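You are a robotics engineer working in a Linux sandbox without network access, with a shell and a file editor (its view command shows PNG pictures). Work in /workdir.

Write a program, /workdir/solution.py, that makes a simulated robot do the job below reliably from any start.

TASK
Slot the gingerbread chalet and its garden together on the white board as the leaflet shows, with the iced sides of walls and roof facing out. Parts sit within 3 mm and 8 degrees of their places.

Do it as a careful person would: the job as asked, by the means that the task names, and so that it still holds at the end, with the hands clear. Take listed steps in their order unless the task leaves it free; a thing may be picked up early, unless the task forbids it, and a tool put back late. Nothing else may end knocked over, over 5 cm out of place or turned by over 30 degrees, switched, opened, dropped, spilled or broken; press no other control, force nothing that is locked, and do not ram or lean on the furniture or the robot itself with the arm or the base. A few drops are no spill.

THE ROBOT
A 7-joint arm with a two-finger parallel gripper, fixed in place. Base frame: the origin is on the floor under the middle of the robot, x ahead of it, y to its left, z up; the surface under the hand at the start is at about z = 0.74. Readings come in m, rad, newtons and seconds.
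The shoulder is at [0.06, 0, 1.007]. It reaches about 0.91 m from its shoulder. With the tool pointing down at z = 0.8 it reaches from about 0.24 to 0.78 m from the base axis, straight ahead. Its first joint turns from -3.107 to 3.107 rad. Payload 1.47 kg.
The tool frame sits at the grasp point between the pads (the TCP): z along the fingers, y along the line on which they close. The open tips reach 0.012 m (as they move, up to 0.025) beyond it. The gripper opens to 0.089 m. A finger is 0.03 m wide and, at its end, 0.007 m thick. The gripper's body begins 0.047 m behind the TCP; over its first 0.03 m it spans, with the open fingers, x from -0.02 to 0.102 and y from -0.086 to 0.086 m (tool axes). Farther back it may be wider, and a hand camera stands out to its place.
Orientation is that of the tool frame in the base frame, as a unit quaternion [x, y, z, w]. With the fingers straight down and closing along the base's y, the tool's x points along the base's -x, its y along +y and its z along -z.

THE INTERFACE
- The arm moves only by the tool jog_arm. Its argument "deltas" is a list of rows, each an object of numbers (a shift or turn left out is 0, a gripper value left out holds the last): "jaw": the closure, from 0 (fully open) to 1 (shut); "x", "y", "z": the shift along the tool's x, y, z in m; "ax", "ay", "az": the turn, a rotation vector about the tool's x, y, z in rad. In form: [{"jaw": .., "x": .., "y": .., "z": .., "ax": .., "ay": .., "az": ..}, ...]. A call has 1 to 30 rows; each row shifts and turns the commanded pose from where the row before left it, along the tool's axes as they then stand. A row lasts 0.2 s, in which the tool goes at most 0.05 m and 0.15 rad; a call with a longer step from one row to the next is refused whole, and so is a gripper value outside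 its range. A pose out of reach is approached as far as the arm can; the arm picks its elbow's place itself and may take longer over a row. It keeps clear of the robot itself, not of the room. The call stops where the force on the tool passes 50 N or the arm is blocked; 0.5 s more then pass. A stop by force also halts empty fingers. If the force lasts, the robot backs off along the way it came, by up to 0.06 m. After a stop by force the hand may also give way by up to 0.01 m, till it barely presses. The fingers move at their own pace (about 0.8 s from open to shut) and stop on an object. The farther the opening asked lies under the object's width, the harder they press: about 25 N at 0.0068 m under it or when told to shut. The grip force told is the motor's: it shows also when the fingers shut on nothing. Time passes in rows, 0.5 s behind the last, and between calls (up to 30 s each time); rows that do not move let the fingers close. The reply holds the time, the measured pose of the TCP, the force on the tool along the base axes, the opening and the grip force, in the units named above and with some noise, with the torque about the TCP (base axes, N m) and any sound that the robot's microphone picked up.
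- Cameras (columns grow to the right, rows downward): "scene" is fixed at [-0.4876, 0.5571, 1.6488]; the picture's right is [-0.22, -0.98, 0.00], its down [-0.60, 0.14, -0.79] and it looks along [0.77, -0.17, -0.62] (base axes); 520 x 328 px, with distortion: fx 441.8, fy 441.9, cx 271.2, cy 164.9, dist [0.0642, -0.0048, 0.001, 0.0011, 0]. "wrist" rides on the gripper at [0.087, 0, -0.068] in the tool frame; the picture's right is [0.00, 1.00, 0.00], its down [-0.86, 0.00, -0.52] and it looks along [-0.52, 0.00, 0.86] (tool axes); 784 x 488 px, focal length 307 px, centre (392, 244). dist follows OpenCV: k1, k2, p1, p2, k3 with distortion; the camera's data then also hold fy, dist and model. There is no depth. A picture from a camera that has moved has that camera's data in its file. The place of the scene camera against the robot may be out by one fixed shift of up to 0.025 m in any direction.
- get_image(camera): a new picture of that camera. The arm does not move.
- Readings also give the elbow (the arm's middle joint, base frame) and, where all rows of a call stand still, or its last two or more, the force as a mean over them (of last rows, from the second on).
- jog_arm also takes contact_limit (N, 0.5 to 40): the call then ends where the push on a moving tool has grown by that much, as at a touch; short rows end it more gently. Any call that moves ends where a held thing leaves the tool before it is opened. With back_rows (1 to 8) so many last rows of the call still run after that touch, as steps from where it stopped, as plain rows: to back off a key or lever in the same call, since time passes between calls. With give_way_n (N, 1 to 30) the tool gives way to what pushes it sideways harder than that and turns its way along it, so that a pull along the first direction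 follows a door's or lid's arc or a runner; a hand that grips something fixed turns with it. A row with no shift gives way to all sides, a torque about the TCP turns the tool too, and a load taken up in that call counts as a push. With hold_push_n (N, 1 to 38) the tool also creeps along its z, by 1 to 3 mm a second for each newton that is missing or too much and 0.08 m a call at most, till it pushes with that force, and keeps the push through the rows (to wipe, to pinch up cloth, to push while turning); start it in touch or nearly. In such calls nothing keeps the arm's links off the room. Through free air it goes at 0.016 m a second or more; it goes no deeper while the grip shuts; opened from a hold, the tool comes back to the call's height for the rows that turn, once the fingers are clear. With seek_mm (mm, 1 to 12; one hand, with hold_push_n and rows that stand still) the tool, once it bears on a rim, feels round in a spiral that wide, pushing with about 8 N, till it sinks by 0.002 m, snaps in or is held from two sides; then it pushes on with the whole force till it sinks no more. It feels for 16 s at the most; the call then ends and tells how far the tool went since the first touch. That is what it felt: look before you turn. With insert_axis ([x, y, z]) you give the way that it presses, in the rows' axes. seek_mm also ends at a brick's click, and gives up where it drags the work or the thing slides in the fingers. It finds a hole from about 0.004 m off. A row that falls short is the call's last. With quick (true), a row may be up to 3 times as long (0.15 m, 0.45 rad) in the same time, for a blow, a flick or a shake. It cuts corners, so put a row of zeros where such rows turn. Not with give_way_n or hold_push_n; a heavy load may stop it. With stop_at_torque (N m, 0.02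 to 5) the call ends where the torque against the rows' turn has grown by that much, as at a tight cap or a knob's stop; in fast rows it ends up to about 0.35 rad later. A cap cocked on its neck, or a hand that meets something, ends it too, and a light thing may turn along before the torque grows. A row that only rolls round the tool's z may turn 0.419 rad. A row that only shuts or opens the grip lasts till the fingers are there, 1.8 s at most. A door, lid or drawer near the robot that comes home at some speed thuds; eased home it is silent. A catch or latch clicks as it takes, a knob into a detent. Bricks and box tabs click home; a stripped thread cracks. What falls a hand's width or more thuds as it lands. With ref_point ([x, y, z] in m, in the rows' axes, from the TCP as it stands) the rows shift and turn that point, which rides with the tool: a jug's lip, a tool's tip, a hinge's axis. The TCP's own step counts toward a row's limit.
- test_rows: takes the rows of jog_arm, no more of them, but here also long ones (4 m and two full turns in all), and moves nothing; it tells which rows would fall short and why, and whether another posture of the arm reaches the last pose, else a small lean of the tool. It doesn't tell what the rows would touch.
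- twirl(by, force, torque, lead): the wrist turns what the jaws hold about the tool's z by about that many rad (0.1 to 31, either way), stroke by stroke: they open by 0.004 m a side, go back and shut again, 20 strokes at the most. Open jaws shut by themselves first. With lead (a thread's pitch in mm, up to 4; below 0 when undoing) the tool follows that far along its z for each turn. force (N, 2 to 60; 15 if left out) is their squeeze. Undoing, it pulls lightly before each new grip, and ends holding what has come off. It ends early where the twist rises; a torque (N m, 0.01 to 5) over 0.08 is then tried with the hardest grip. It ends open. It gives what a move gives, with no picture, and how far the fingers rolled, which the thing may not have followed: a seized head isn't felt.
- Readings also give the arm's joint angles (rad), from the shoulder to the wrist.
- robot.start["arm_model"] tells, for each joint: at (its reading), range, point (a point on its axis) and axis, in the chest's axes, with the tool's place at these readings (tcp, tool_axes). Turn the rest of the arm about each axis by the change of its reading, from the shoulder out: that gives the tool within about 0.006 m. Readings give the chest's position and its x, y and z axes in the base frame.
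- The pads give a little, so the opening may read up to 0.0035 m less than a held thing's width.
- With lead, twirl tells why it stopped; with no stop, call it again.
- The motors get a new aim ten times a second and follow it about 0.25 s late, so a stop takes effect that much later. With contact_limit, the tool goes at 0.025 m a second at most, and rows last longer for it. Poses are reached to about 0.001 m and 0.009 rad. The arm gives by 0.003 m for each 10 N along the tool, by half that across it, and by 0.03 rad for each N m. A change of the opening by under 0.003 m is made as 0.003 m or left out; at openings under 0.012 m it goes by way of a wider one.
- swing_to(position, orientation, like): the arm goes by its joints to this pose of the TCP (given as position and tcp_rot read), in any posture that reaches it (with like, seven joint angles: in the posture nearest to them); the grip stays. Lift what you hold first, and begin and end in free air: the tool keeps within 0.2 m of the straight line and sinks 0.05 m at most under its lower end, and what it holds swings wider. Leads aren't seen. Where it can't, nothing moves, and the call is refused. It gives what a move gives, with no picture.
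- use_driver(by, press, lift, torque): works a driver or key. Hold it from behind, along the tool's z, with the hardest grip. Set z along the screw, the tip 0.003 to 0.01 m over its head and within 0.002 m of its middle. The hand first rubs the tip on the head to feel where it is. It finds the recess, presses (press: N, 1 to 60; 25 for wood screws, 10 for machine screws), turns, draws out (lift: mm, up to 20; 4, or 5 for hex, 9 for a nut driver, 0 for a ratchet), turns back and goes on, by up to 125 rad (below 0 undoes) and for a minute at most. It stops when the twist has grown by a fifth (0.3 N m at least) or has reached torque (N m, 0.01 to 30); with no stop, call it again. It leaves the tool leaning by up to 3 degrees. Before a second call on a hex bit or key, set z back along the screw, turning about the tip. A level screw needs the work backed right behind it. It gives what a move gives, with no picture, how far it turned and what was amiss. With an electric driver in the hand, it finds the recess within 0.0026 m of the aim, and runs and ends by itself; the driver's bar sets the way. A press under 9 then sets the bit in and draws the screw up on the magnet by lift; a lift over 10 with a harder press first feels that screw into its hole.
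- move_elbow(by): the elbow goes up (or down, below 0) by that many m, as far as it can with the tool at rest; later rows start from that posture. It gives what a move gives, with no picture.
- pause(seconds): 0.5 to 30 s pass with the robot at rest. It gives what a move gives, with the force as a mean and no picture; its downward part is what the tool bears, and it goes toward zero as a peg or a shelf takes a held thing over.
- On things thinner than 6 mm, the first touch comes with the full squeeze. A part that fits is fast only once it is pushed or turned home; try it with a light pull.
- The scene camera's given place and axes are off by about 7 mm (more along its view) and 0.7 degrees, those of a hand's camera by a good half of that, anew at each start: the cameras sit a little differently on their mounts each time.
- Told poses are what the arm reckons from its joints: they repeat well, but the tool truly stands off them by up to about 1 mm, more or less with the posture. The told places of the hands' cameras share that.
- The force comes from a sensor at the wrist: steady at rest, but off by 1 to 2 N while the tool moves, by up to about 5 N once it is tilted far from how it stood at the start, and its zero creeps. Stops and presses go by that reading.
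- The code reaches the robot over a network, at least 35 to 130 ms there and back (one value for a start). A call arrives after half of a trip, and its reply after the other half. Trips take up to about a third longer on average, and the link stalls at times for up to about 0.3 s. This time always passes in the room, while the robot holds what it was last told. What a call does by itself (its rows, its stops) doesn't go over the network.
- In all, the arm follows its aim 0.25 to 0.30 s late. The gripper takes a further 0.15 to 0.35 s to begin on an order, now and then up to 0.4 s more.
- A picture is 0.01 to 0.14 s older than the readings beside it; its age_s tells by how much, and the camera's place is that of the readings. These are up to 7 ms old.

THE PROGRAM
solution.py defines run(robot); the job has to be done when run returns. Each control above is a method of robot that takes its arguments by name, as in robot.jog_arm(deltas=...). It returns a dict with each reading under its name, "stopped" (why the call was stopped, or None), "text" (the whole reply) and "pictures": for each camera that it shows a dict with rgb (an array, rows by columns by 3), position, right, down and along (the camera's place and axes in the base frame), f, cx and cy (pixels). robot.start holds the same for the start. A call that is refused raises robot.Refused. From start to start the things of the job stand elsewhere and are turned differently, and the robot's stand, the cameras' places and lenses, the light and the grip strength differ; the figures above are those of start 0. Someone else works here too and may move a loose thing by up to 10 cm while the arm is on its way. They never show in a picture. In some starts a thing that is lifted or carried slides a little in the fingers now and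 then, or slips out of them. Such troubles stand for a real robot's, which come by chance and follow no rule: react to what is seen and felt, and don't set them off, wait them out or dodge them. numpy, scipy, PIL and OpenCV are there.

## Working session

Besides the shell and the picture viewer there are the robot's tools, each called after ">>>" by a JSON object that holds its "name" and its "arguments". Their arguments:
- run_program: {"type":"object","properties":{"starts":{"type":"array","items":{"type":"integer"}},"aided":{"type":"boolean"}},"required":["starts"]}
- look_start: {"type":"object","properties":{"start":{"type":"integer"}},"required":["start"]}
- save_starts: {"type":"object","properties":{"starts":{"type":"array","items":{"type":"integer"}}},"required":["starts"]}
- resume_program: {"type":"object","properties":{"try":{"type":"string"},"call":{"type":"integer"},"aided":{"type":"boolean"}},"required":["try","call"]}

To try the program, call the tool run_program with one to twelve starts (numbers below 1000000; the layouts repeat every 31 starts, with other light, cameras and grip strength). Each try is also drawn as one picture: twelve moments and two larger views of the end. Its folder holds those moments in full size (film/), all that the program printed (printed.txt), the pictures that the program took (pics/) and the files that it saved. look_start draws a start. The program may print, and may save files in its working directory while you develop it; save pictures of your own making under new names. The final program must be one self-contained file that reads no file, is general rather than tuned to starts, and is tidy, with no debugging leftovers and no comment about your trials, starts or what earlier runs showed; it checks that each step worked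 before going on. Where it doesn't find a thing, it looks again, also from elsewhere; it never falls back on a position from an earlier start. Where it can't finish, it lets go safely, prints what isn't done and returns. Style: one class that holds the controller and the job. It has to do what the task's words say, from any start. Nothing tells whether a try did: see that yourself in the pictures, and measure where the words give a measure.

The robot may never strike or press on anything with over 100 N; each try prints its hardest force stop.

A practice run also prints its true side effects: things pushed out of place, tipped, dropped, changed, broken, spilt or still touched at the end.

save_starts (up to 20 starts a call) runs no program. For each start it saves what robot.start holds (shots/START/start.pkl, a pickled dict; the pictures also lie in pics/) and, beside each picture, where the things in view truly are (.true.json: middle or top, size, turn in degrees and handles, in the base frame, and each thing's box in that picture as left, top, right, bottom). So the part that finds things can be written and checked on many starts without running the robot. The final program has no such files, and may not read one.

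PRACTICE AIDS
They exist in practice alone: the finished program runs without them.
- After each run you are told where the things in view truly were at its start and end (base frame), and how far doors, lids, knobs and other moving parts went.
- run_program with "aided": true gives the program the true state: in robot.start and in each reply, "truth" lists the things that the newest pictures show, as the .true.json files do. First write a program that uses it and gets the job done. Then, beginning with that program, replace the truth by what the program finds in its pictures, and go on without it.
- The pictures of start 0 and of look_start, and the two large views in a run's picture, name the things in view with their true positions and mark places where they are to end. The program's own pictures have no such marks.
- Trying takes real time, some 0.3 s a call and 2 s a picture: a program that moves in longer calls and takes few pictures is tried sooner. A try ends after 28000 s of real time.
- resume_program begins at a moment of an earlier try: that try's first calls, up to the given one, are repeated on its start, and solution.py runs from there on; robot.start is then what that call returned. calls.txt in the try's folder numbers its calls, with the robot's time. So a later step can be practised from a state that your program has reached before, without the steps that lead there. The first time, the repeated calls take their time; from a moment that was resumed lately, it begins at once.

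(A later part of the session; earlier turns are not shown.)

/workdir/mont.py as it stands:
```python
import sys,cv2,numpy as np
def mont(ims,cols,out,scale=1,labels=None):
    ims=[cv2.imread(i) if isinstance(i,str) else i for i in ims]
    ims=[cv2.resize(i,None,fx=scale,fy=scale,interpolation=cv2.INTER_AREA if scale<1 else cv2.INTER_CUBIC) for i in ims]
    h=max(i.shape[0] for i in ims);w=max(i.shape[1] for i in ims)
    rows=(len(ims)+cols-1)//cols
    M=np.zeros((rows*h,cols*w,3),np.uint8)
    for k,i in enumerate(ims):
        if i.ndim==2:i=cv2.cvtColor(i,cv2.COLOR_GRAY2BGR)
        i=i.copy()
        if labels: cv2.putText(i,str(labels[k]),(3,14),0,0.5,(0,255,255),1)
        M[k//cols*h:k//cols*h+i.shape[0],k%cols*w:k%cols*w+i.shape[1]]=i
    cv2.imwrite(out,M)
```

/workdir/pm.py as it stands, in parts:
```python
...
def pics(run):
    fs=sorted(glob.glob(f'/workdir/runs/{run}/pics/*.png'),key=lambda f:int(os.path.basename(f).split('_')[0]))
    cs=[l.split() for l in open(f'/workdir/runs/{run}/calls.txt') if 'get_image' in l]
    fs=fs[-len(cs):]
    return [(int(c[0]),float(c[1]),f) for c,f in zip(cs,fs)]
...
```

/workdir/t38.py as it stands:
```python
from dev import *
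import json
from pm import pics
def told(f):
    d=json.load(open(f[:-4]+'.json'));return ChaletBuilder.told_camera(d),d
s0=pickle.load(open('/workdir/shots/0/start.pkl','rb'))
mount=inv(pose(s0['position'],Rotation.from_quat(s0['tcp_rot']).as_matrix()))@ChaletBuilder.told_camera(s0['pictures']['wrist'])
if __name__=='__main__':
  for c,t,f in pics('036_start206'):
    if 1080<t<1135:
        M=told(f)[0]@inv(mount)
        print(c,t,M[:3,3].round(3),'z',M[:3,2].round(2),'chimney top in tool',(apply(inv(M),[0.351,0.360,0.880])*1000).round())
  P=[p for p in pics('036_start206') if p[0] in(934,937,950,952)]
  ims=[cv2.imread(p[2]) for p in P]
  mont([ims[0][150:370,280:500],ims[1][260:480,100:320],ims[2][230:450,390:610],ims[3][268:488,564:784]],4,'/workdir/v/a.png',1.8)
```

```bash
cd /workdir && wc -l src/*.py && cat src/40_job.py | head -520
```

```text
   279 src/00_geom.py
   328 src/05_vision.py
   292 src/07_kit.py
   115 src/08_fallen.py
   288 src/10_motion.py
   355 src/20_look.py
   205 src/30_plan.py
   448 src/40_job.py
  2310 total

    # ------------------------------------------------------------------ handling

    def clasp(self, part, width):
        """Closes on a part just hard enough to carry it, since all the parts are soft.

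        Fingers that are held up well short of the opening asked press hard, so they first only line the part up.
        They land a little differently each time, so they then try again, or make do, rather than ask for more."""
        way, flat = HANDLING[part.kind], part.kind in ICED + FIRS
        pinch, firm, fair, patience = ((0.7 * MM, 1.5, 1.3, 3) if flat and width > 2 * way.width else
                                       (way.pinch, 2.6, 1.9, 9) if flat else (way.pinch, 1.9, 1.3, 4))
        weak, least = 0, 0.75 * min(way.width, width)
        self.set_jaw(width - 0.3 * MM)
        self.set_jaw(width + 2 * ROOM)
        for _ in range(32):
            self.set_jaw(width - pinch)
            self.log('clasp', self.opening * 1000, self.squeeze, self.force)  #DEV
            if self.squeeze > 7:
                width += 0.2 * MM
            elif self.squeeze > (firm if weak < patience else fair):
                return
            elif self.squeeze < 0.55 and width > way.width + MM:
                width -= 0.5 * MM
            else:
                weak += 1
                width -= 0.3 * MM * (weak > patience)
            self.set_jaw(width + 2 * ROOM)
            if width < least:
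                break
        part.base, part.seat = None, None
        raise Astray(part)

    def check_hold(self):
        if self.held is not None and (self.squeeze < 0.8 or self.reply["stopped"]):
            self.rest()
            self.log('hold?', self.opening * 1000, self.squeeze)  #DEV
            if self.squeeze < 0.8:
                raise Trouble(f"the {self.held.kind} slipped out of the fingers")

    def overlap(self, part, M, axis):
        """How far the hand at this pose has to go along the axis to be past the part."""
        return (cloud([part]) @ axis).max() - (hand_corners(M, self.opening) @ axis).min()

    def pick(self, take):
        """Takes a part after measuring it from above and again from close by."""
        part, axis = take.part, take.axis
        goal = part.pose @ inv(take.grip)
        self.mind_posture()
        self.set_jaw(take.width + 2 * ROOM)
        over = self.overlap(part, goal, axis) + 0.02
        over, out = (max(over, SLANT), SLANT) if axis[2] < 0.95 else (over, 0.018)
        self.travel(shifted(goal, axis * over))
        views = []
        for close in (False, True):
            views.append(self.look())
            if not self.track(part, views if part.kind in SMALL else views[-1:]) and (close or axis[2] > 0.95):
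                raise Astray(part)
            self.log('  pick', self.versus(part))  #DEV
            goal = part.pose @ inv(take.grip)
            self.descend(shifted(goal, axis * 3 * MM) if close else within_reach(shifted(goal, axis * over)), part)
        if self.creep(goal, -axis, 1.5) > 0.5 * MM:
            self.move(shifted(self.aim, axis * 1.5 * MM))
        self.clasp(part, take.width)
        self.grip = squared(inv(self.tool) @ part.pose, part.kind)
        self.origin = thing_of(part.kind, part.pose, part.base, part.base and inv(part.base.pose) @ part.pose)
        if part.kind in LONG and not self.fallen(part):
            self.vacant.append(part.pose)
        self.held, self.held_width, part.base, part.seat = part, take.width, None, None
        if not self.move(within_reach(shifted(self.aim, axis * out)), step=0.004, limit=5):
            self.check_hold()
            raise Trouble(f"the {part.kind} does not come free")
        self.check_hold()

    def insert(self, plan):
        """Feels the held part into its seat, shifted or turned a little each time that it stays on the rim."""
        part, way = self.held, HANDLING[self.held.kind]

        def above(height):
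            return lifted(frame, height) @ plan.turn @ inv(self.grip)

        def measure(first=False, touched=False):
            self.check_hold()
            view = self.look()
            self.measure_grip(view, first, touched)
            found = self.measure_seat(view, part.kind, plan.base, plan.seat)
            self.log('  held', self.versus(part), 'board', self.versus(plan.base), 'to go', untwist(inv(found @ plan.turn) @ part.pose) * 1000)  #DEV
            return found

        frame, rim = plan.base.pose @ plan.seat, way.entry
        self.travel(above(rim + 0.025))
        frame = measure(first=True)
        self.descend(above(rim + 0.018))
        grip = self.grip
        for nudge in NUDGES:
            frame = measure(touched=nudge.any())
            axis, across = frame[:3, 2], self.tool[:3, 1]
            frame = shifted(frame, nudge[:2] @ [np.cross(axis, across), across]) @ pose(R=rot(0, 0, nudge[2]))
            self.descend(above(rim + 0.004))
            self.creep(above(plan.short - 2.5 * MM), -axis, *((1.0, 2 * MM) if part.kind in SMALL else (1.6, 3.5 * MM)))
            reckoned, frame = part.pose, measure(touched=True)
            height = max((inv(frame) @ M)[2, 3] for M in (reckoned, part.pose))
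            self.log('  DOWN', part.kind, nudge * 1000, height * 1000, 'short', plan.short * 1000)  #DEV
            if height < max(way.guided, plan.short + 0.7 * MM):
                return axis
            rim = min(way.entry, height + 0.003)
            self.move(shifted(self.aim, axis * (rim + 0.008 - height)), step=0.004)
            if norm(rotvec(inv(grip) @ self.grip)) > 0.2:
                break
        raise Trouble(f"the {part.kind} does not go in")

    def release(self, axis, room=7 * MM):
        """Opens the fingers by so much and draws them back; a plank first slides down between them."""
        part, width = self.held, max(self.held_width, self.opening)
        for play in (1.5 * MM, room)[part.kind != "plank":]:
            self.set_jaw(width + play)
        self.held = None
        self.move(within_reach(shifted(self.aim, axis * max(0.05, self.overlap(part, self.tool, axis) + 0.012))),
                  step=0.01, settle=1)

    def press(self, part, frame, rub=None):
        """Pushes a part down its seat with the closed fingertips; returns how high it felt in the end.

        While it stays high they rub it across in steps of this shift, which rights a part that is cocked."""
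        self.set_jaw(0.0)
        way, axis = HANDLING[part.kind], frame[:3, 2]
        top = lifted(frame, part.shape.points[:, 2].max() + tip_length(0.0))
        goals = [top @ pose(R=downward(turn) @ rot(0, pitch, 0)) for turn in (0, PI) for pitch in (0, -0.2, 0.2)]
        goal = min(goals, key=lambda M: strain(M) + norm(rotvec(inv(self.tool) @ M)))
        start, end = shifted(goal, axis * (max(way.guided, way.short) + 7 * MM)), shifted(goal, -axis * 4.5 * MM)
        self.travel(shifted(start, axis * 0.02))
        self.descend(shifted(start, axis * 0.02))
        self.rest()
        free = self.force
        self.descend(start)
        felt = self.creep(end, -axis, 2.5) - 4.5 * MM
        for _ in range(12):
            if felt < 1.5 * MM or rub is None or norm(self.force - free) > 5:
                break
            self.move(shifted(self.aim, rub))
            end = shifted(end, rub)
            felt = self.creep(end, -axis, 1.0, free=free) - 4.5 * MM
        self.log('  PRESSED', felt * 1000)  #DEV
        self.move(within_reach(shifted(self.aim, axis * 0.04)), step=0.01, settle=1)
        return felt

    def secure(self, part):
        """Checks that a part which was let go is down in its seat, and presses it down if in doubt.

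        Off its middle a plank may merely tip under the fingers, so only a press on the middle counts."""
        view = self.look()
        frame = self.measure_seat(view, part.kind, part.base, part.seat)
        if self.sits(part, frame, [view], 0.72, 1.8 * MM):
            return
        height, uphill = self.press(part, frame), np.copysign(MM, frame[2, 1]) * frame[:3, 1]
        for side in (1, -1, 1):
            if height < 1.5 * MM:
                break
            if part.kind in LONG:
                self.press(part, frame, side * uphill)
            height = self.press(part, frame)
        if -4 * MM < height < 1.5 * MM:
            return
        part.base, part.seat, part.pose = None, None, lifted(frame, max(height, 0.0))
        if height < 0 or part.kind in SMALL or part.kind in LONG:
            raise Astray(part)
        raise Trouble(f"the {part.kind} sticks above its seat")

    def place(self, plan):
        """Puts the held part on its seat; it stays in the hand if the board or rack has to be found again.

        Over a whole fir the fingers open past the prongs of its lower half, which would wedge between their tips."""
        part = self.held
        try:
            axis = self.insert(plan)
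        except Astray:
            self.reconsider(plan.base)
            axis = self.insert(plan)
        self.release(axis, (15 if part.kind == "white_fir" and plan.base is self.board else 7) * MM)
        part.pose = plan.base.pose @ plan.seat @ plan.turn
        if part.kind in SMALL and plan.base is not self.board:
            self.relocate(part)
        else:
            part.base, part.seat = plan.base, plan.seat @ plan.turn
            self.secure(part)

    def set_down(self, M):
        """Lowers the held part onto the table at this pose and lets it go."""
        part, goal = self.held, M @ inv(self.grip)
        self.travel(goal)
        self.descend(shifted(goal, UP * 0.02))
        self.creep(shifted(goal, -UP * 3 * MM), -UP, 0.5)
        self.release(-goal[:3, 2] if part.kind in LONG else UP)
        part.pose = M

    def put_back(self):
        """Returns the held part to its slot, or lays it on a free spot if it was loose or did not go back before."""
        part, origin = self.held, self.origin
        if origin.base is not None:
            slot = Record(base=origin.base, seat=origin.seat, turn=np.eye(4), short=0.0)
            origin.base = None if part.kind in RESTS else origin.base
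            return self.place(slot)
        lying = resting(part.kind, np.eye(3) if part.kind in LONG else origin.pose[:3, :3]).pose
        places = [origin.pose] + [spot @ lying for spot in self.spots(part)] * int(part.kind in RESTS)
        self.set_down(min(places, key=lambda M: self.room_to_lay(part, M, [M @ inv(self.grip)], self.opening)))

    def drag(self, part):
        """Slides a lying part, with the closed fingertips on its top, to where it is easier to take."""
        shift = self.plan_drag(part)
        self.log('DRAG', shift)  #DEV
        if shift is None:
            return False
        self.mind_posture()
        self.set_jaw(0.0)
        for measured in (False, True):
            touch = self.fingering(part, shift)
            if touch is None:
                raise Trouble(f"the {part.kind} is out of reach")
            self.travel(lifted(touch, -SLANT))
            self.descend(lifted(touch, -SLANT))
            if not measured and not self.track(part, [self.look()]):
                raise Astray(part)
        self.descend(lifted(shifted(touch, UP * 4 * MM), -6 * MM))
        self.descend(shifted(touch, UP * 5 * MM))
        count = int(np.ceil(norm(shift) / 0.02))
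        for _ in range(count):
            self.creep(shifted(self.aim, UP * -14 * MM), -UP, 2.5)
            self.move(shifted(self.aim, shift / count), step=0.005)
            part.pose = shifted(part.pose, shift / count)
            if not self.move(shifted(self.aim, UP * 2 * MM)):
                break
        self.move(within_reach(shifted(self.aim, UP * 0.01)), step=0.005)
        self.set_jaw(0.012)
        self.move(within_reach(shifted(self.aim, UP * 0.04)), step=0.02)
        self.relocate(part)
        return True

    def stop_over(self, part, anyway=False):
        """Lifts a part out to a free spot, where it can be taken properly."""
        plan = self.plan_stopover(part, anyway)
        self.log('STOPOVER', plan and (plan[0].cost, plan[0].crowding, plan[0].width, plan[0].axis, plan[1][:3, 3]))  #DEV
        if plan:
            self.pick(plan[0])
            self.set_down(plan[1])
            self.relocate(part)
        return plan is not None

    def turn_over(self, plank):
        """Lays a plank that is face down on a free spot, face up."""
        plan = self.plan_turnover(plank) if plank.face_down else None
        self.log('TURNOVER', plan and (plan[0].cost, plan[0].crowding, plan[1][:3, 3]))  #DEV
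        if plan:
            take, spot = plan
            path = turning_path(spot)
            self.pick(take)
            self.travel(path[0])
            self.descend(shifted(path[0], UP * 0.01))
            self.move(*path, step=0.005, turn=0.04, limit=8)
            self.release(UP)
            plank.pose = spot
            self.relocate(plank)
        return plan is not None

    def park(self, part):
        """Stands a loose part in a free slot of a rack."""
        plan = self.plan_parking(part)
        if plan:
            self.carry(plan)
        return plan is not None

    def push_home(self, part):
        """Presses on a plank or beam that lies loose but almost in its seat."""
        for place in self.open_seats(part.kind):
            if norm((inv(self.board.pose @ place) @ part.pose)[:3, 3]) < 0.012 and not part.face_down:
                part.base, part.seat, part.pose = self.board, place, self.board.pose @ place
                self.mend(part)
                return True
        return False

    def move_aside(self, part):
        return (part.kind in SMALL and self.park(part)) or self.stop_over(part, anyway=True)

    # ------------------------------------------------------------------ the job

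    def steps_left(self):
        """The steps of the leaflet that are not done, each with its seats that are still empty."""
        for name, kind, seats in STEPS:
            taken = [t.seat[:3, 3] for t in self.things if t.kind == kind and t.base and t.base is self.board]
            empty = [place for place in seats if all(norm(place[:3, 3] - other) > MM for other in taken)]
            if empty:
                yield Record(name=name, kind=kind, seats=empty)

    def open_seats(self, kind):
        """The seats that parts of this kind are to fill next."""
        return next((step.seats for step in self.steps_left() if step.kind == kind), [])

    def fallen(self, part):
        """Whether a big part is neither in a rack nor flat and face up on the table."""
        if part.kind in LONG:
            return part.face_down or part.pose[2, 3] > self.table + 3 * MM
        return part.base is None and part.kind not in SMALL

    def carry(self, plan):
        self.log('PLAN', plan.take.part.kind, plan.cost, plan.short * 1000, untwist(plan.take.grip), plan.base.kind)  #DEV
        self.pick(plan.take)
        self.place(plan)

    def advance(self, kind):
        """Puts a part of this kind on its seat, or makes way for that; a fallen part comes first."""
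        parts = [t for t in self.things if t.kind == kind and t.base is not self.board]
        if self.lost_house() or not parts:
            self.sweep()
            if self.lost_house() or not any(t.kind == kind and t.base is not self.board for t in self.things):
                raise Lost("board" if self.lost_house() else kind)
            return
        if kind == "plank" and any(self.park(small) for place in self.open_seats(kind)
                                   for small in self.small_ones_by(thing_of(kind, self.board.pose @ place), 0.035)):
            return
        parts = [part for part in parts if self.fallen(part)] or parts
        plan = cheapest(self.plan_onward(part) for part in parts
                        if self.fallen(part) or not self.small_ones_by(part, 3 * MM))
        remedies = [(remedy, small) for part in parts if not self.fallen(part)
                    for small in self.small_ones_by(part, 0.04) for remedy in (self.park, self.stop_over)]
        for part in parts:
            flat = kind in LONG and not self.fallen(part)
            ways = (self.drag, self.stop_over) if flat else (self.turn_over, self.stop_over, self.drag)
            remedies += [(remedy, part) for remedy in ways if part.base is None]
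        if plan is None:
            remedies = [(self.push_home, part) for part in parts if kind in LONG] + remedies
            remedies += [(self.move_aside, other) for part in parts for other in self.neighbours(part)]
        if (plan is None or plan.cost > 11) and any(remedy(part) for remedy, part in remedies):
            return
        if plan is None:
            raise Astray(parts[0])
        self.carry(plan)

    def recover(self, trouble):
        """Empties the hand after a step that went wrong and looks for what is no longer where it was."""
        print(trouble)
        self.log('TROUBLE', trouble)  #DEV
        self.rest()
        part = self.held
        if part is not None and self.squeeze > 0.8:
            self.put_back()
            for doubtful in () if isinstance(trouble, Astray) else self.inspect():
                self.mend(doubtful)
        elif part is not None:
            self.held = None
            self.back_off()
            self.relocate(part)
        else:
            self.back_off()
        if isinstance(trouble, Astray):
            self.reconsider(trouble.thing)

    def back_off(self):
        """Draws the empty fingers back along themselves, and shuts them far enough to leave the camera a free view."""
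        if self.tool[2, 3] < self.table + 0.2:
            self.move(within_reach(self.aim @ pose(-0.04 * UP)), step=0.01)
        self.move(within_reach(shifted(self.aim, UP * max(0.0, self.safe_height(self.aim) - self.aim[2, 3]))))
        self.set_jaw(0.012)

    def persist(self, action, finished):
        """Repeats an action until the work is finished, recovering from what goes wrong; False if it never is."""
        troubles, trouble = 0, None
        for _ in range(20):
            try:
                if trouble is not None:
                    self.recover(trouble)
                trouble = None
                self.checkpoint()  #DEV
                if finished():
                    return True
                action()
            except (Trouble, self.robot.Refused) as raised:
                troubles, trouble = troubles + (4 if isinstance(raised, Lost) else 1), raised
                if troubles > 6:
                    print(trouble)
                    break
        return False

    def next_step(self):
        return next((step.name for step in self.steps_left()), None)

    def assemble(self):
        """Takes the steps in their order, going back to one that came undone; True once all are done."""
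        for _ in range(3 * len(STEPS)):
            step = next(self.steps_left(), None)
            if step is None or not self.persist(lambda: self.advance(step.kind), lambda: self.next_step() != step.name):
                break
        return self.next_step() is None

    def inspect(self):
        """Looks at the chalet from all sides; returns the parts that do not show in their seats.

        The icing of the roof has edges enough to pass for a chimney, so that has to show its colours too."""
        views = self.close_views(apply(self.board.pose, [0, -0.01, 0.04]))
        self.track(self.board, views)

        def shows(part):
            self.log('  share', part.kind, colour_share(part, views, without(self.things, [part])))  #DEV
            return (self.sits(part, self.board.pose @ part.seat, views, 0.55, 3.5 * MM)
                    and (part.kind != "chimney" or colour_share(part, views, without(self.things, [part])) > 0.47))

        return [part for part in self.group(self.board)[:-1] if part.kind not in ICED and not shows(part)]

    def mend(self, part):
        """Sees to a part that did not show in its seat.

        The roof may pass for the chimney from above, and half a fir for both by touch; these get a second look."""
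        self.set_jaw(0.012)
        self.look_at(middle(part), 0.17, PI, 0.0)
        self.secure(part)
        if part.kind in ("chimney", "white_fir") and any(doubtful is part for doubtful in self.inspect()):
            part.base, part.seat = None, None
            raise Astray(part)

    def finish(self):
        """Checks the finished work and mends it; True if all is well in the end."""
        doubtful = []
        if not self.persist(lambda: doubtful.append(self.inspect()), lambda: bool(doubtful)):
            return False
        parts = doubtful[0]
        return self.persist(lambda: self.mend(parts.pop()), lambda: not parts) and self.assemble()

    def let_go(self):
        """Lays down what is still held and lifts the hand clear."""
        with contextlib.suppress(Trouble, self.robot.Refused):
            if self.held is not None:
                self.put_back()
        with contextlib.suppress(Trouble, self.robot.Refused):
            if self.held is not None and self.squeeze > 0.8:
                self.creep(shifted(self.aim, UP * (self.table - self.aim[2, 3])), -UP, 1.0)
                self.release(UP)
            self.back_off()

    def build(self):
        self.take_posture()
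        self.set_jaw(0.012)
        done = self.persist(self.survey, lambda: self.surveyed) and self.assemble() and self.finish()
        self.let_go()
        print("done" if done else "not done: " + (", ".join(step.name for step in self.steps_left()) or "final check"))

    def checkpoint(self):  #DEV
        __import__('pickle').dump({k: v for k, v in vars(self).items() if k not in ('robot', 'reply')}, open(f'state{self.reply["t"]:07.1f}.pkl', 'wb'))  #DEV


def run(robot):
    ChaletBuilder(robot).build()
```

View /workdir/runs/061_start414/film.png

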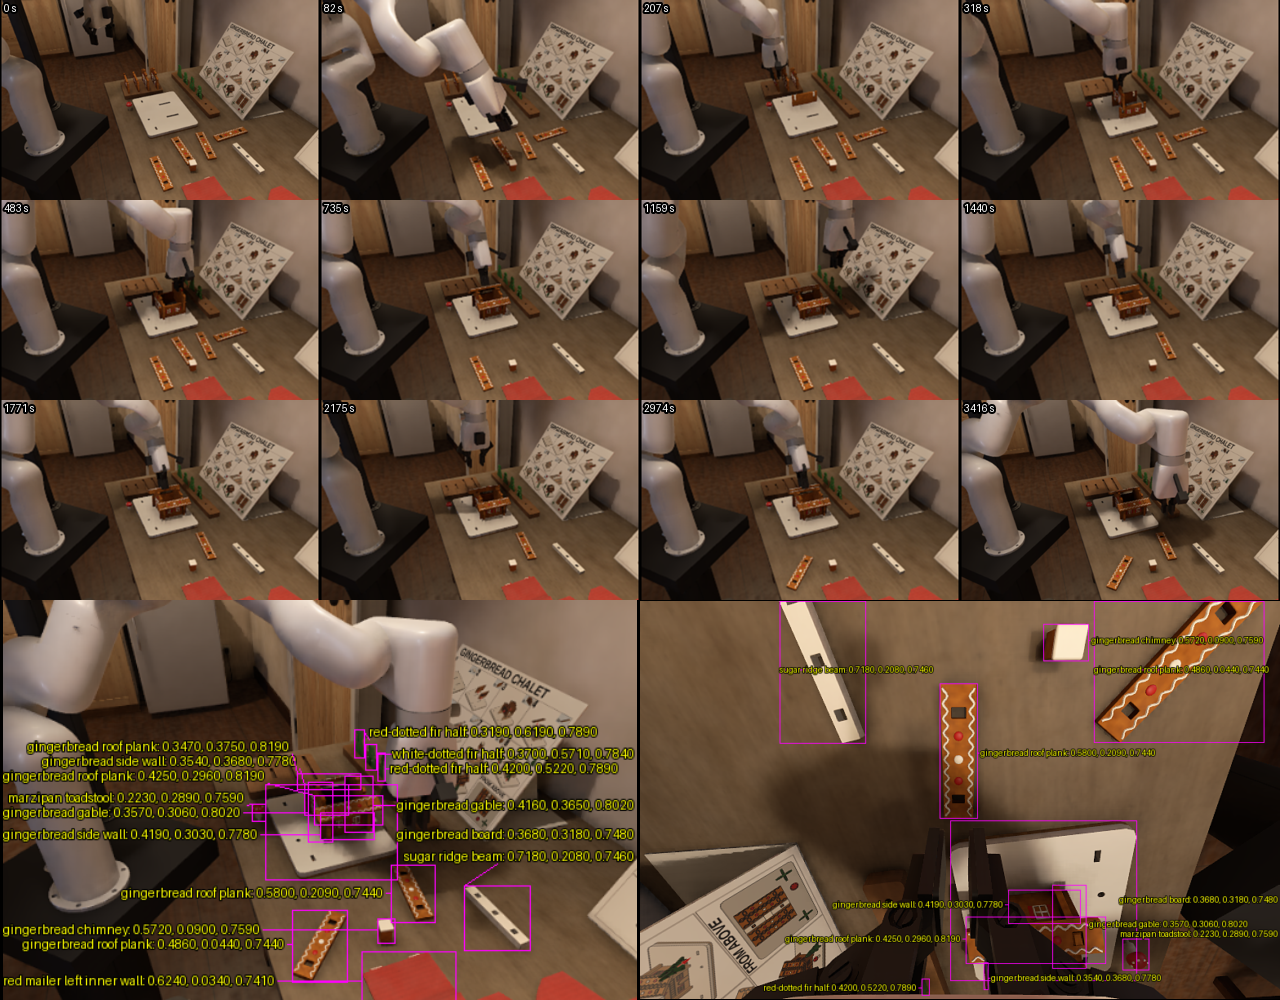

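```bash
cd /workdir && cat src/20_look.py && cat pm.py && head -5 runs/061_start414/calls.txt | cut -c1-300
```

```text
    # ------------------------------------------------------------------ seeing

    @staticmethod
    def told_camera(picture):
        u, _, v = np.linalg.svd(np.c_[picture["right"], picture["down"], picture["along"]])
        return pose(picture["position"], u @ v)

    def look(self):
        reply = self.robot.get_image(camera="wrist")
        self.truth = reply.get('truth')  #DEV
        picture = reply["pictures"]["wrist"]
        self.note_tool(self.told_camera(picture) @ inv(self.mount))
        view = make_view(picture, self.tool @ self.mount @ self.mount_error, self.tool, self.opening)
        if self.white is None:
            self.white = white_of(view)
        self.shots = getattr(self, 'shots', 0) + 1  #DEV
        __import__('pickle').dump(dict(rgb=view.rgb, f=view.f, cx=view.centre[0], cy=view.centre[1], camera=view.camera, tool=self.tool, opening=self.opening, white=self.white, truth=self.truth, things=[(t.kind, t.pose, t is self.held, t.base and t.base.kind) for t in self.things]), open(f'view{self.shots:03d}.pkl', 'wb'))  #DEV
        self.log('view', self.shots)  #DEV
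        return read_colours(view, self.white)

    def look_at(self, point, distance, turn, tilt):
        """A view of the point from that far; tilt 0 keeps the tool upright, more tilt looks further outward."""
        while True:
            R = downward(azimuth(point) + turn) @ rot(0, tilt, 0)
            goal = within_reach(pose(point - distance * R @ self.mount[:3, 2] - R @ self.mount[:3, 3], R))
            if tilt < 0.15 or cramp(goal) < 0.3:
                break
            tilt -= 0.1
        self.mind_posture()
        self.travel(goal, roughly=True)
        return self.look()

    def close_views(self, point):
        """Views of a place from all four sides, as far as the arm gets there."""
        return [self.look_at(point, 0.27, turn, tilt)
                for turn, tilt in ((PI / 2, 0.05), (PI, 0.0), (PI, 1.0), (1.5 * PI, 0.05))]

    def group(self, thing):
        """The thing with all that is slotted together with it; the rack or board comes last."""
        root = thing.base or thing
        return [t for t in self.things if t.base is root] + [root]

    def lost_house(self):
        """The board and what is built on it, as long as they are missing."""
        return next((group for group in self.missing if group[-1] is self.board), [])

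    def wanted(self):
        """The missing groups; no part is looked for while the house is missing."""
        return [self.lost_house()] if self.lost_house() else list(self.missing)

    def shift(self, things, change):
        for thing in things:
            thing.pose = change @ thing.pose

    def board_sightings(self):
        """Rough places of the board, from the fixed camera and then from a sweep of the wrist camera."""
        for az in (None, -1.0, -0.3, 0.4, 1.1, 1.8):
            if az is None:
                picture = self.robot.get_image(camera="scene")["pictures"]["scene"]
                view = make_view(picture, self.told_camera(picture))
            else:
                view = self.look_at(polar(az, 0.45, self.table), 0.45, PI, 0.45)
            for score, frame in detect([resting("board")], [read_colours(view, white_of(view))],
                                       polar(0, 0, self.table), 0.75, [], 4, 0.01)[:2]:
                if score > LEAST_MERIT["board"]:
                    yield np.r_[frame[:2, 3], self.table]

    def find_board(self):
        """Looks at the board from above and tells its front from its back by the slots."""
        layout = [resting("board")]
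        for place in self.board_sightings():
            for distance, turn in ((0.30, PI), (0.36, PI / 2)):
                self.white = None
                view = self.look_at(place, distance, turn, 0.2)
                for score, frame in detect(layout, [view], place, 0.15, [], 3, 0.01)[:1]:
                    ways = [frame @ layout[0].pose @ pose(R=rot(0, 0, yaw)) for yaw in (0, PI)]
                    self.log('board', score, [round(slot_darkness(M, view), 2) for M in ways])  #DEV
                    if score > LEAST_MERIT["board"]:
                        self.board = thing_of("board", max(ways, key=lambda M: slot_darkness(M, view)))
                        self.things = [self.board]
                        return view
        raise Trouble("the board is not in sight")

    def calibrate(self, views):
        """Finds how the camera really sits on the hand from the views that show the board."""
        sightings = []
        for view in views:
            fit = fit_edges([self.board], self.board.pose, [view], [0.012] * 3 + [0.02] * 3,
                            [0.02, 0.014, 0.007, 0.003, MM])
            fit = fit_edges(moved([self.board], fit.change), fit.frame, [view], [0.02] * 3 + [0.05] * 3, [MM, MM])
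            fit.seen = inv(view.camera) @ fit.frame
            if fit.count > 120 and fit.support > 0.6:
                sightings.append((view.camera, fit))
        if len(sightings) < 4:
            raise Trouble("too few views show the board")
        error, board, misfit = hand_eye(sightings, self.board.pose)
        self.log('calibrated', untwist(error) * 1000, misfit)  #DEV
        if np.median(misfit) > 2.5:
            raise Trouble("the views of the board disagree")
        self.mount_error = self.mount_error @ error
        for view in views:
            view.camera = view.camera @ error
        self.board.pose = board
        self.table = board[2, 3] - 16.5 * MM

    def survey(self):
        """Calibrates the camera and finds all the parts."""
        views = [self.find_board()]
        centre = self.board.pose[:3, 3]
        az = azimuth(centre)
        for point, distance, turn, tilt in ((centre, 0.24, 1.5 * PI, 0.0),
                                            (polar(az - 0.4, 0.52, self.table), 0.38, 1.5 * PI, 0.45),
                                            (polar(az - 0.75, 0.50, self.table), 0.38, PI, 0.55),
                                            (centre, 0.24, PI / 2, 0.45),
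                                            (polar(az + 0.35, 0.52, self.table), 0.38, PI / 2, 0.45),
                                            (polar(az + 0.65, 0.48, self.table), 0.38, PI, 0.55),
                                            (polar(az - 0.1, 0.60, self.table), 0.38, PI, 0.7)):
            views.append(self.look_at(point, distance, turn, tilt))
        self.calibrate(views)
        self.missing = [new_group(kind) for kind in KIT]
        self.search(views, centre, 0.65, first=True)
        self.sweep()
        self.read_icing(self.things, views)
        self.surveyed = True
        for t in self.things: self.log(t.kind, middle(t), self.versus(t))  #DEV

    def candidates(self, group, views, centre, radius):
        """Where the views suggest that a missing group is: (merit, its things), the best first."""
        kind, found = group[-1].kind, []
        rise = 3 * MM if kind in SMALL else 0.0
        keep = 4 if len(group) > 1 else 14 if radius > 0.2 else 6
        was_here = kind not in HANDLING and self.surveyed and norm(level(middle(group[-1]) - centre)) < radius
        for layout in layouts(group):
            for score, frame in detect(layout, views, np.r_[centre[:2], self.table + rise], radius, self.things, keep,
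                                       1.5 * MM + 1.5 * rise, [group[-1].pose @ inv(layout[-1].pose)] * int(was_here)):
                things = moved(layout, frame)
                if not any(t.kind == kind and norm(middle(t) - middle(things[-1])) < 0.028 for t in self.things):
                    found.append((score / LEAST_MERIT[kind], things))
        return sorted(found, key=lambda entry: -entry[0])

    def adopt(self, group, things):
        """Counts a missing group as found where these things were seen."""
        self.shift(group, things[-1].pose @ inv(group[-1].pose))
        self.things += group
        self.missing = without(self.missing, [group])

    def free_slots(self, kind):
        """The racks, each with its slots in which a part of this kind could be stood."""
        for rack in (t for t in self.things if t.kind == ("fir_rack" if kind in FIRS else "wall_rack")):
            slots = PARKING if kind in SMALL else [seat(*at) for part, *at in RACKS[rack.kind] if part == kind]
            yield rack, [s for s in slots if all(norm(t.seat[:3, 3] - s[:3, 3]) > 0.03 for t in self.group(rack)[:-1])]

    def find_part(self, part, views, place, radius):
        """How sure the views are of a missing part near a place, and the part there; it may have slid into a slot."""
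        for rack in (t for t in self.things if t.kind in RACKS and norm(level(middle(t) - place)) < 0.13):
            self.track(rack, views)
        bases = [*self.free_slots(part.kind), (self.board, self.open_seats(part.kind))] if self.surveyed else []
        slots = [(base, s @ pose([along * MM, 0, 0])) for base, seats in bases for s in seats
                 for along in (range(-20, 21, 4) if part.kind in SMALL and base is not self.board else [0])
                 if norm(level(apply(base.pose, s[:3, 3]) - place)) < radius + 0.03]
        score, things = detect_loose(part.kind, views, place, radius, self.things, [base.pose @ s for base, s in slots])
        part.base, part.seat = None, None
        if score > 1:
            part.face_down = part.kind == "plank" and not icing_on(things[0], 1, views, self.things)[1]
            self.log('  face down', part.face_down, getattr(icing_on, 'last', 0))  #DEV
            for base, s in slots:
                off = inv(base.pose @ s) @ things[0].pose
                if base is not self.board and norm(off[:3, 3]) < 3 * MM and off[2, 2] > 0.99:
                    part.base, part.seat = base, s @ off
                elif norm(off[:3, 3]) < 2.2 * MM and off[2, 2] > 0.997 and not part.face_down:
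                    part.base, part.seat = base, s
        return score, things

    def confirm(self, group, place, radius):
        """Looks closely about a place, and again at what shows there off the middle; True if the group is found."""
        root = group[-1]
        for last in (False, True):
            place = np.r_[place[:2], self.table]
            points = cloud(self.things + self.lost_house())
            top = points[norm(level(points - place)) < 0.05, 2].max(initial=self.table)
            views = self.close_views(place + UP * max(0.02, top - self.table - 0.04))
            if root.kind in HANDLING:
                score, things = self.find_part(root, views, place, radius)
            else:
                score, things = (self.candidates(group, views, place, radius) + [(0.0, None)])[0]
            self.log('  confirm', root.kind, score, things and middle(things[-1]), things and things[-1].pose[2, :3], things and self.versus(things[-1]), root.base and root.base.kind)  #DEV
            centred = last or score < 0.4 or norm(level(middle(things[-1]) - place)) < 0.04
            if score > 1 and (centred or root.kind not in SMALL):
                self.adopt(group, things)
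                self.read_icing([root], views)
                return True
            if centred:
                return False
            place, radius = middle(things[-1]), 0.04

    def search(self, views, centre, radius, first=False):
        """Searches the views for the missing things; all but clear first sightings of big things get a closer look."""
        for group in self.wanted():
            kind, tried = group[-1].kind, []
            for score, things in self.candidates(group, views, centre, radius):
                place = middle(things[-1])
                if score < 0.35 or len(tried) >= (3 if first else 1):
                    break
                if any(norm(place - other) < 0.04 for other in tried):
                    continue
                self.log('search', kind, score, place)  #DEV
                tried.append(place)
                if first and score > 1.25 and kind not in SMALL:
                    self.adopt(group, things)
                    break
                if self.confirm(group, place, 0.06):
                    break

    def sweep(self):
        """Looks over the whole table, piece by piece, and then all round the house, as long as something is missing."""
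        az = azimuth(self.board.pose[:3, 3])
        for offset, (radius, tilt) in itertools.product((-0.4, 0.1, -0.9, 0.6, 1.1, -1.4), ((0.7, 0.9), (0.36, 0.3))):
            if self.missing:
                point = polar(np.clip(az + offset, -1.7, 1.7), radius, self.table)
                self.search([self.look_at(point, 0.33, PI + side, tilt) for side in (-0.4, 0.4)], point, 0.3)
        for x, y in ((0, -0.07), (0.1, 0.025), (0, 0.12), (-0.1, 0.025)):
            for group in self.wanted():
                self.confirm(group, apply(self.board.pose, [x, y, 0]), 0.12)

    def read_icing(self, parts, views):
        """Turns each wall and gable in the rack, as it is known, so that its iced face is on its -y side."""
        unread = [t for t in parts if t.kind in ICED and t.base is not self.board]
        for aside in (None, 0.09, -0.09):
            if aside is not None and unread:
                rack = (unread[0].base or unread[0]).pose
                turn = (np.arctan2(rack[1, 1], rack[0, 1]) - azimuth(rack[:3, 3]) - PI / 2) % PI + PI / 2
                views = [self.look_at(apply(rack, [aside, 0, 0.02]), 0.3, turn, -0.15)]
            for part in list(unread):
                side = iced_side(part, views, without(self.things, [part]))
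                self.log('icing', part.kind, side, [(icing_on(part, s, views, without(self.things, [part]))[0], round(float(getattr(icing_on, 'last', 0)), 1)) for s in (-1, 1)])  #DEV
                if side:
                    part.pose = part.pose @ pose(R=rot(0, 0, PI * (side > 0)))
                    unread = without(unread, [part])

    def track(self, thing, views):
        """Refines where a thing is, with its group; False if the views don't show it near there.

        In the hand's shadow colours fade, and edges alone have to do.  The house has play in its slots,
        so where it does not fit as one with the board, the board alone decides."""
        group = self.group(thing)
        root = group[-1]
        kind, frame = root.kind, pose(middle(root), rot(0, 0, np.arctan2(root.pose[1, 0], root.pose[0, 0])))
        rise = 0.2 * MM if kind in SMALL else 0.7 * MM
        attempts = [(group, 5 * MM, 0.08), ([root], 5 * MM, 0.15)] if root is self.board else []
        for fitted, reach, margin in attempts + [(group, 5 * MM, 0.0), (group, 14 * MM, 0.1)]:
            others = without(self.things, fitted)
            fit = fit_edges(fitted, frame, views, [reach / 2, reach / 2, rise, 0.003, 0.003, 6 * reach],
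                            [reach, reach / 2, 2 * MM, MM], others)
            fit.support, fit.crosswise = fit.support + root.faintness, fit.crosswise + root.faintness
            if kind not in HANDLING:
                there = fit.count > 60 and fit.support > 0.58 + margin
            else:
                shown = [discounting(view, others) for view in views]
                coloured = merit(moved(group, fit.change), shown, others, fit) > 0.4 * LEAST_MERIT[kind]
                there = fit.support > (0.6 if coloured else 0.73) + margin
            self.log('track', kind, untwist(inv(frame) @ fit.frame) * 1000, fit.count, fit.crosswise, fit.support, there and ends_agree(kind, fit))  #DEV
            if there and ends_agree(kind, fit):
                self.shift(group, fit.change)
                return True
        return False

    def relocate(self, thing):
        """Counts a thing that is no longer where it was as missing and looks for it.

        Small parts only stand loosely in a rack, so they are looked for by themselves, after the rack."""
        group = self.group(thing)
        self.things = without(self.things, group)
        group = next((lost for lost in self.missing if lost[-1] is group[-1]), group)
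        parked = [t for t in group if t.kind in SMALL and group[-1].kind in RACKS]
        groups = [without(group, parked)] + [[part] for part in parked]
        self.missing = without(self.missing, [group]) + groups
        if not all(self.confirm(lost, middle(lost[-1]), 0.15) for lost in groups):
            self.sweep()
        if self.lost_house():
            raise Lost("board")

    def reconsider(self, thing):
        """Looks for a thing that did not show; if it was there all along, less is asked of its edges from then on."""
        root = thing.base or thing
        place = middle(root)
        self.relocate(thing)
        if not self.missing and norm(middle(root) - place) < 3 * MM:
            root.faintness = min(root.faintness + 0.07, 0.2)

    def measure_grip(self, view, first, touched):
        """Refines how the held part sits in the fingers: it may have slid down, or turned where it touched something.

        A flat part shows only edge on, where a turn looks like a slide; no turn is looked for then."""
        part, others = self.held, without(self.things, [self.held])
        hanging = rot(0, np.arctan2(-self.tool[2, 0], -self.tool[2, 2]), 0)
        frame = self.tool @ pose(UP * (tip_length(self.opening) - 0.008), hanging)
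        roll = 0.04 if part.kind == "toadstool" else 0.006
        pitch = 0.04 if part.kind in SMALL and touched else 0.004 if part.kind in FIRS else 0.015
        turns = (0, -0.1, 0.1) if touched and part.kind not in ICED + FIRS else (0,)

        def fit(z, turn, spread):
            start = frame @ twist([0, 0, z, 0, turn, 0])
            model = thing_of(part.kind, start @ inv(frame) @ self.tool @ self.grip)
            found = fit_edges([model], start, [view], spread, [2 * MM, MM, MM], others)
            slide = np.abs(untwist(inv(frame) @ found.frame)) @ [20, 0, 10, 0, 0, 0]
            found.pose, found.score, found.slide = found.change @ model.pose, found.support + found.crosswise, slide
            return found

        best = fit(0, 0, [0.6 * MM, 0.7 * MM, 0.4 * MM, roll, pitch, 0.008] if first
                   else [0.2 * MM, 0.3 * MM, MM, roll, pitch, 0.004])
        self.log('grip', untwist(inv(frame) @ best.frame) * 1000, best.count, best.support, best.crosswise, best.swell * 1000)  #DEV
        if best.score < 1.55:
            loosely = [0.6 * MM, 0.7 * MM, 3 * MM, roll, 0.05 if len(turns) > 1 else pitch, 0.008]
            slid = max((fit(z * MM, turn, loosely) for z in range(-8, 21, 4) for turn in turns),
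                       key=lambda f: f.score - f.slide)
            self.log('  slid?', untwist(inv(frame) @ slid.frame) * 1000, slid.support, slid.crosswise, slid.swell * 1000, slid.score - slid.slide > best.score + 0.2)  #DEV
            if slid.score - slid.slide > best.score + 0.2:
                best = slid
        if not ends_agree(part.kind, best):
            raise Trouble(f"the {part.kind} is not held as it should be")
        part.pose, self.grip = best.pose, inv(self.tool) @ best.pose

    def measure_seat(self, view, kind, base, place):
        """Where a seat of the board or rack is, going by the parts that carry a part of this kind."""
        if not self.track(base, [view]):
            raise Astray(base)
        frame = base.pose @ place
        carriers = [t for t in self.things if t.base is base and t.kind == HANDLING[kind].carrier
                    and norm(t.pose[:3, 3] - frame[:3, 3]) < 0.11]
        if not carriers:
            return frame
        fit = fit_edges(carriers, frame, [view], [0.5 * MM] * 3 + [0.004] * 3, [1.5 * MM, MM],
                        without(self.things, carriers))
        self.log('anchor', untwist(inv(frame) @ fit.frame) * 1000, fit.count, fit.support)  #DEV
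        return fit.frame

    def sits(self, part, frame, views, support, allowance):
        """Whether the views show a part down in its seat at this frame, and not high or cocked on its pegs."""
        way, others = HANDLING[part.kind], without(self.things, [part])

        def fit_from(M):
            return fit_edges([thing_of(part.kind, M)], M, views, [MM, MM, 2 * MM, 0.03, 0.03, 0.015],
                             [3 * MM, 2 * MM, MM], others)

        fits = [fit_from(lifted(frame, height)) for height in np.arange(0, max(way.guided, way.short) + 5 * MM, 3 * MM)]
        fit = max(fits, key=lambda f: f.support - 10 * abs((inv(frame) @ f.frame)[2, 3]))
        if part.kind == "plank":
            cocked = fit_from(frame @ twist([0, 0, 5 * MM, np.copysign(COCKED, frame[2, 1]), 0, 0]))
            self.log('  cocked?', fit.support + fit.crosswise, cocked.support + cocked.crosswise)  #DEV
            fit = max((fit, cocked), key=lambda f: f.support + f.crosswise)
        self.log('  misfit', part.kind, untwist(inv(frame) @ fit.frame) * 1000, fit.count, [round(float(f.support), 2) for f in fits], self.versus(thing_of(part.kind, frame)))  #DEV
        off = untwist(inv(frame) @ fit.frame)
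        return (fit.support > support and ends_agree(part.kind, fit)
                and off[2] < allowance and norm(off[3:5]) < allowance / 0.045)
import glob,os,sys,re,cv2,numpy as np
from mont import mont
def pics(run):
    fs=sorted(glob.glob(f'/workdir/runs/{run}/pics/*.png'),key=lambda f:int(os.path.basename(f).split('_')[0]))
    cs=[l.split() for l in open(f'/workdir/runs/{run}/calls.txt') if 'get_image' in l]
    fs=fs[-len(cs):]
    return [(int(c[0]),float(c[1]),f) for c,f in zip(cs,fs)]
if __name__=='__main__':
    run,t0,t1=sys.argv[1],float(sys.argv[2]),float(sys.argv[3]);s=float(sys.argv[4]) if len(sys.argv)>4 else .4
    every=int(sys.argv[5]) if len(sys.argv)>5 else 1
    P=[p for p in pics(run) if t0<=p[1]<=t1][::every]
    ims=[np.clip(cv2.imread(p[2])*1.4,0,255).astype(np.uint8) for p in P]
    mont(ims,max(1,int(1600/(784*s))),'/workdir/v/a.png',s,[f'{p[0]}@{p[1]}' for p in P]);print(len(P))
1 1.0 s jog_arm
2 2.3 s swing_to
3 3.6 s swing_to
4 4.9 s swing_to
5 6.2 s swing_to
```

```bash
cd /workdir && python pm.py 061_start414 480 800 0.33
```

```text
20
```

View /workdir/v/a.png

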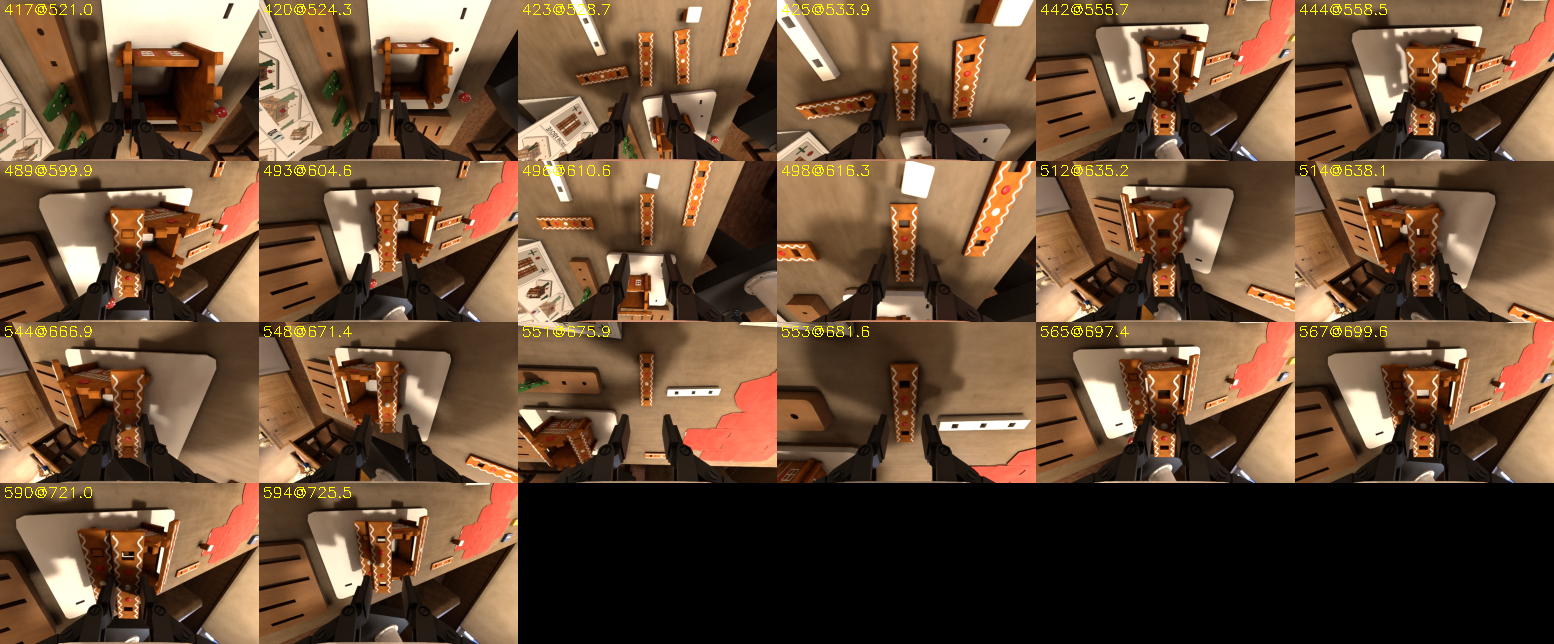

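```bash
cd /workdir && python pm.py 061_start414 695 730 1.0 && sed -n '560,600p' runs/061_start414/calls.txt | cut -c1-120 | tr '\n' ';'
```

```text
4
560 689.3 s jog_arm;561 690.7 s jog_arm;562 692.1 s jog_arm;563 693.7 s jog_arm;564 697.3 s jog_arm;565 697.4 s get_image;566 699.5 s jog_arm;567 699.6 s get_image;568 701.2 s jog_arm;569 702.3 s pause;570 703.1 s jog_arm;571 704.1 s pause;572 705.0 s jog_arm;573 706.0 s pause;574 706.8 s jog_arm;575 707.9 s pause;576 708.7 s jog_arm;577 709.8 s pause;578 710.6 s jog_arm;579 711.4 s jog_arm;580 712.2 s jog_arm;581 713.3 s pause;582 714.1 s jog_arm;583 715.2 s pause;584 716.0 s jog_arm;585 717.1 s pause;586 717.9 s jog_arm;587 719.0 s pause;588 719.9 s jog_arm;589 721.0 s pause;590 721.0 s get_image;591 722.6 s jog_arm;592 723.7 s jog_arm;593 725.5 s jog_arm;594 725.5 s get_image;595 727.4 s jog_arm;596 728.9 s jog_arm;597 730.0 s jog_arm;598 731.1 s pause;599 732.8 s jog_arm;600 733.8 s pause;
```

View /workdir/v/a.png

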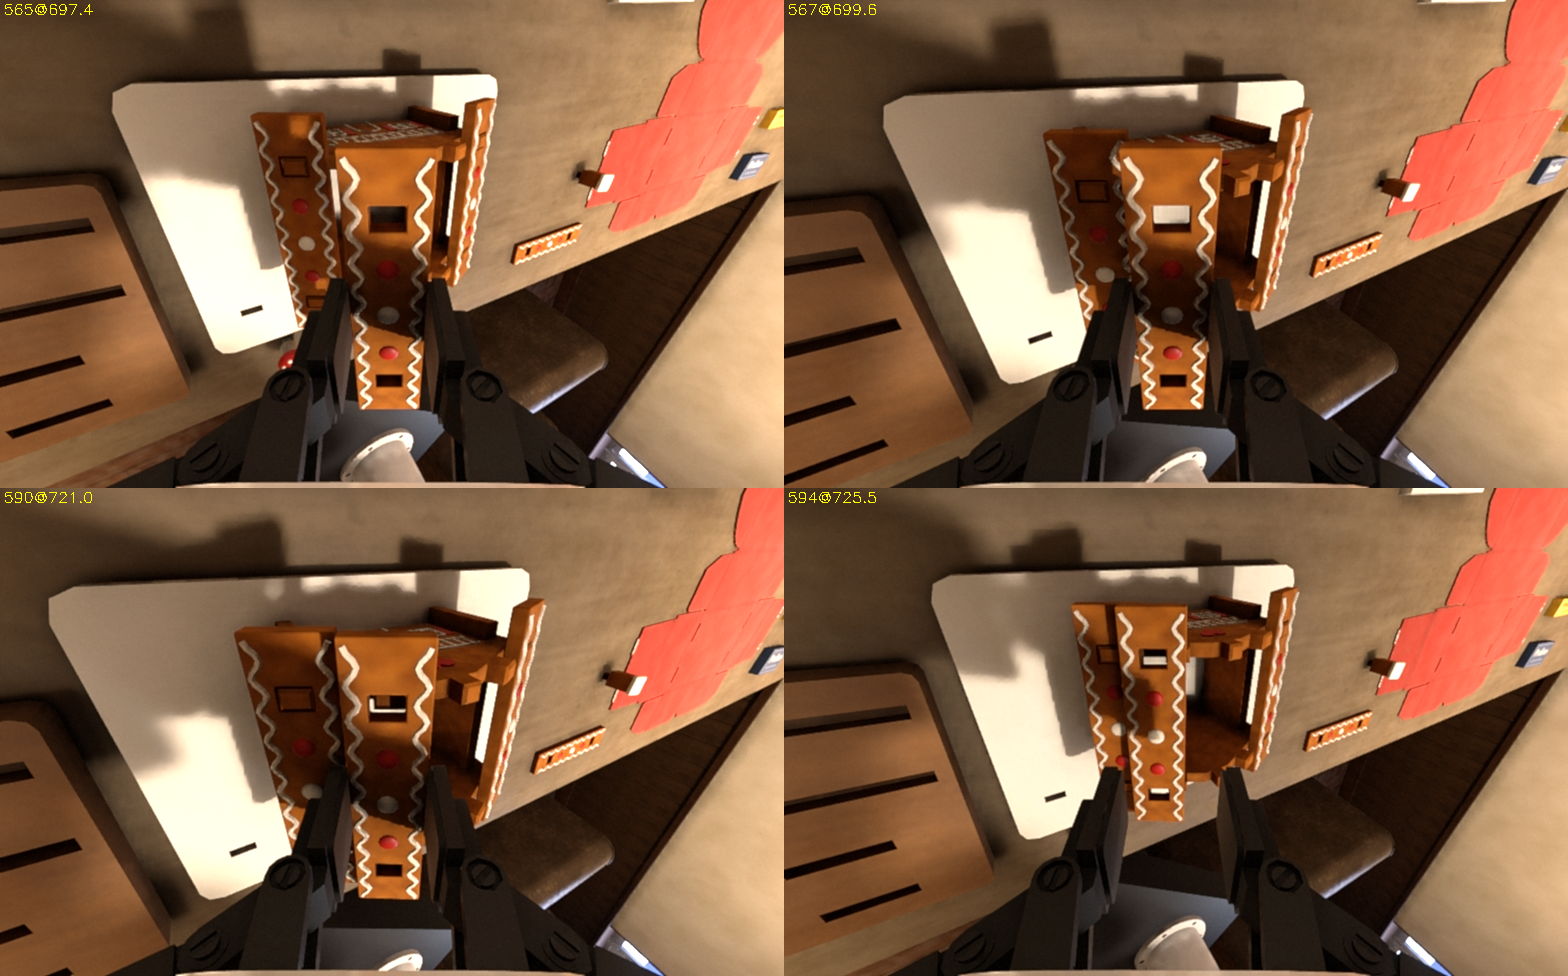

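```bash
cd /workdir && cat > t90.py <<'E'
import sys,cv2,numpy as np
from pm import pics
from mont import mont
run=sys.argv[1];s=float(sys.argv[2]);ids=[int(a) for a in sys.argv[3:]]
P={p[0]:p for p in pics(run)}
ims=[np.clip(cv2.imread(P[i][2])*1.4,0,255).astype(np.uint8) for i in ids]
mont(ims,max(1,int(1600/(784*s))),'/workdir/v/a.png',s,[f'{i}@{P[i][1]}' for i in ids])
E
python t90.py 061_start414 1.0 425 553 442 565; cat t46.py | head -80; ls runs/061_start414/pics | head -5
```

```text
from t38 import *
from t44 import feats
BOARD={200:(.443,.076,-89),201:(.298,.338,-146),202:(.415,.302,-143),203:(.329,.428,-45),204:(.325,.299,-52),205:(.23,.402,-42),206:(.334,.341,-43),207:(.386,-.081,-99),208:(.423,.063,-89),209:(.461,.373,-46),210:(.377,.357,-46),211:(.287,.383,140)}
def picture(f):
    cam,d=told(f);d['rgb']=cv2.imread(f)[...,::-1].copy();return cam,d
def rebuild(n,run='036'):
    P=[p for p in pics(f'{run}_start{n}') if 'wrist' in p[2]]
    x,y,a=BOARD[n];B=thing_of('board',pose([x,y,.756],rot(0,0,np.radians(a))))
    me=ChaletBuilder.__new__(ChaletBuilder);me.board=B;me.things=[B];me.mount_error=np.eye(4);me.log=lambda *a:None;me.versus=lambda t:''
    def view(p,opening=.012):
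        cam,d=picture(p[2]);v=make_view(d,cam@me.mount_error,cam@inv(mount),opening);v.tool=cam@inv(mount)
        return v
    V=[view(p) for p in P[:8]];me.white=white_of(V[0]);me.calibrate(V)
    me.view=lambda p,opening=.012:read_colours(view(p,opening),me.white);me.P=P
    return me
if __name__=='__main__':
  for n in range(200,211):
    me=rebuild(n)
    for name,kind,seats in STEPS:
        for s in seats: me.things.append(thing_of(kind,me.board.pose@s,me.board,s))
    V=[me.view(p) for p in me.P[-4:]];me.close_views=lambda p:V
    bad=me.inspect();c=[t for t in me.things if t.kind=='chimney'][0]
    print(n,[t.kind for t in bad],'share',round(colour_share(c,V,without(me.things,[c])),2),'support',' '.join('%.2f'%feats(t.kind,t.pose,V,without(me.things,[t]))['support'] for t in me.things[5:]),flush=True)
000_scene.json
000_scene.png
000_wrist.json
000_wrist.png
008_scene.json
```

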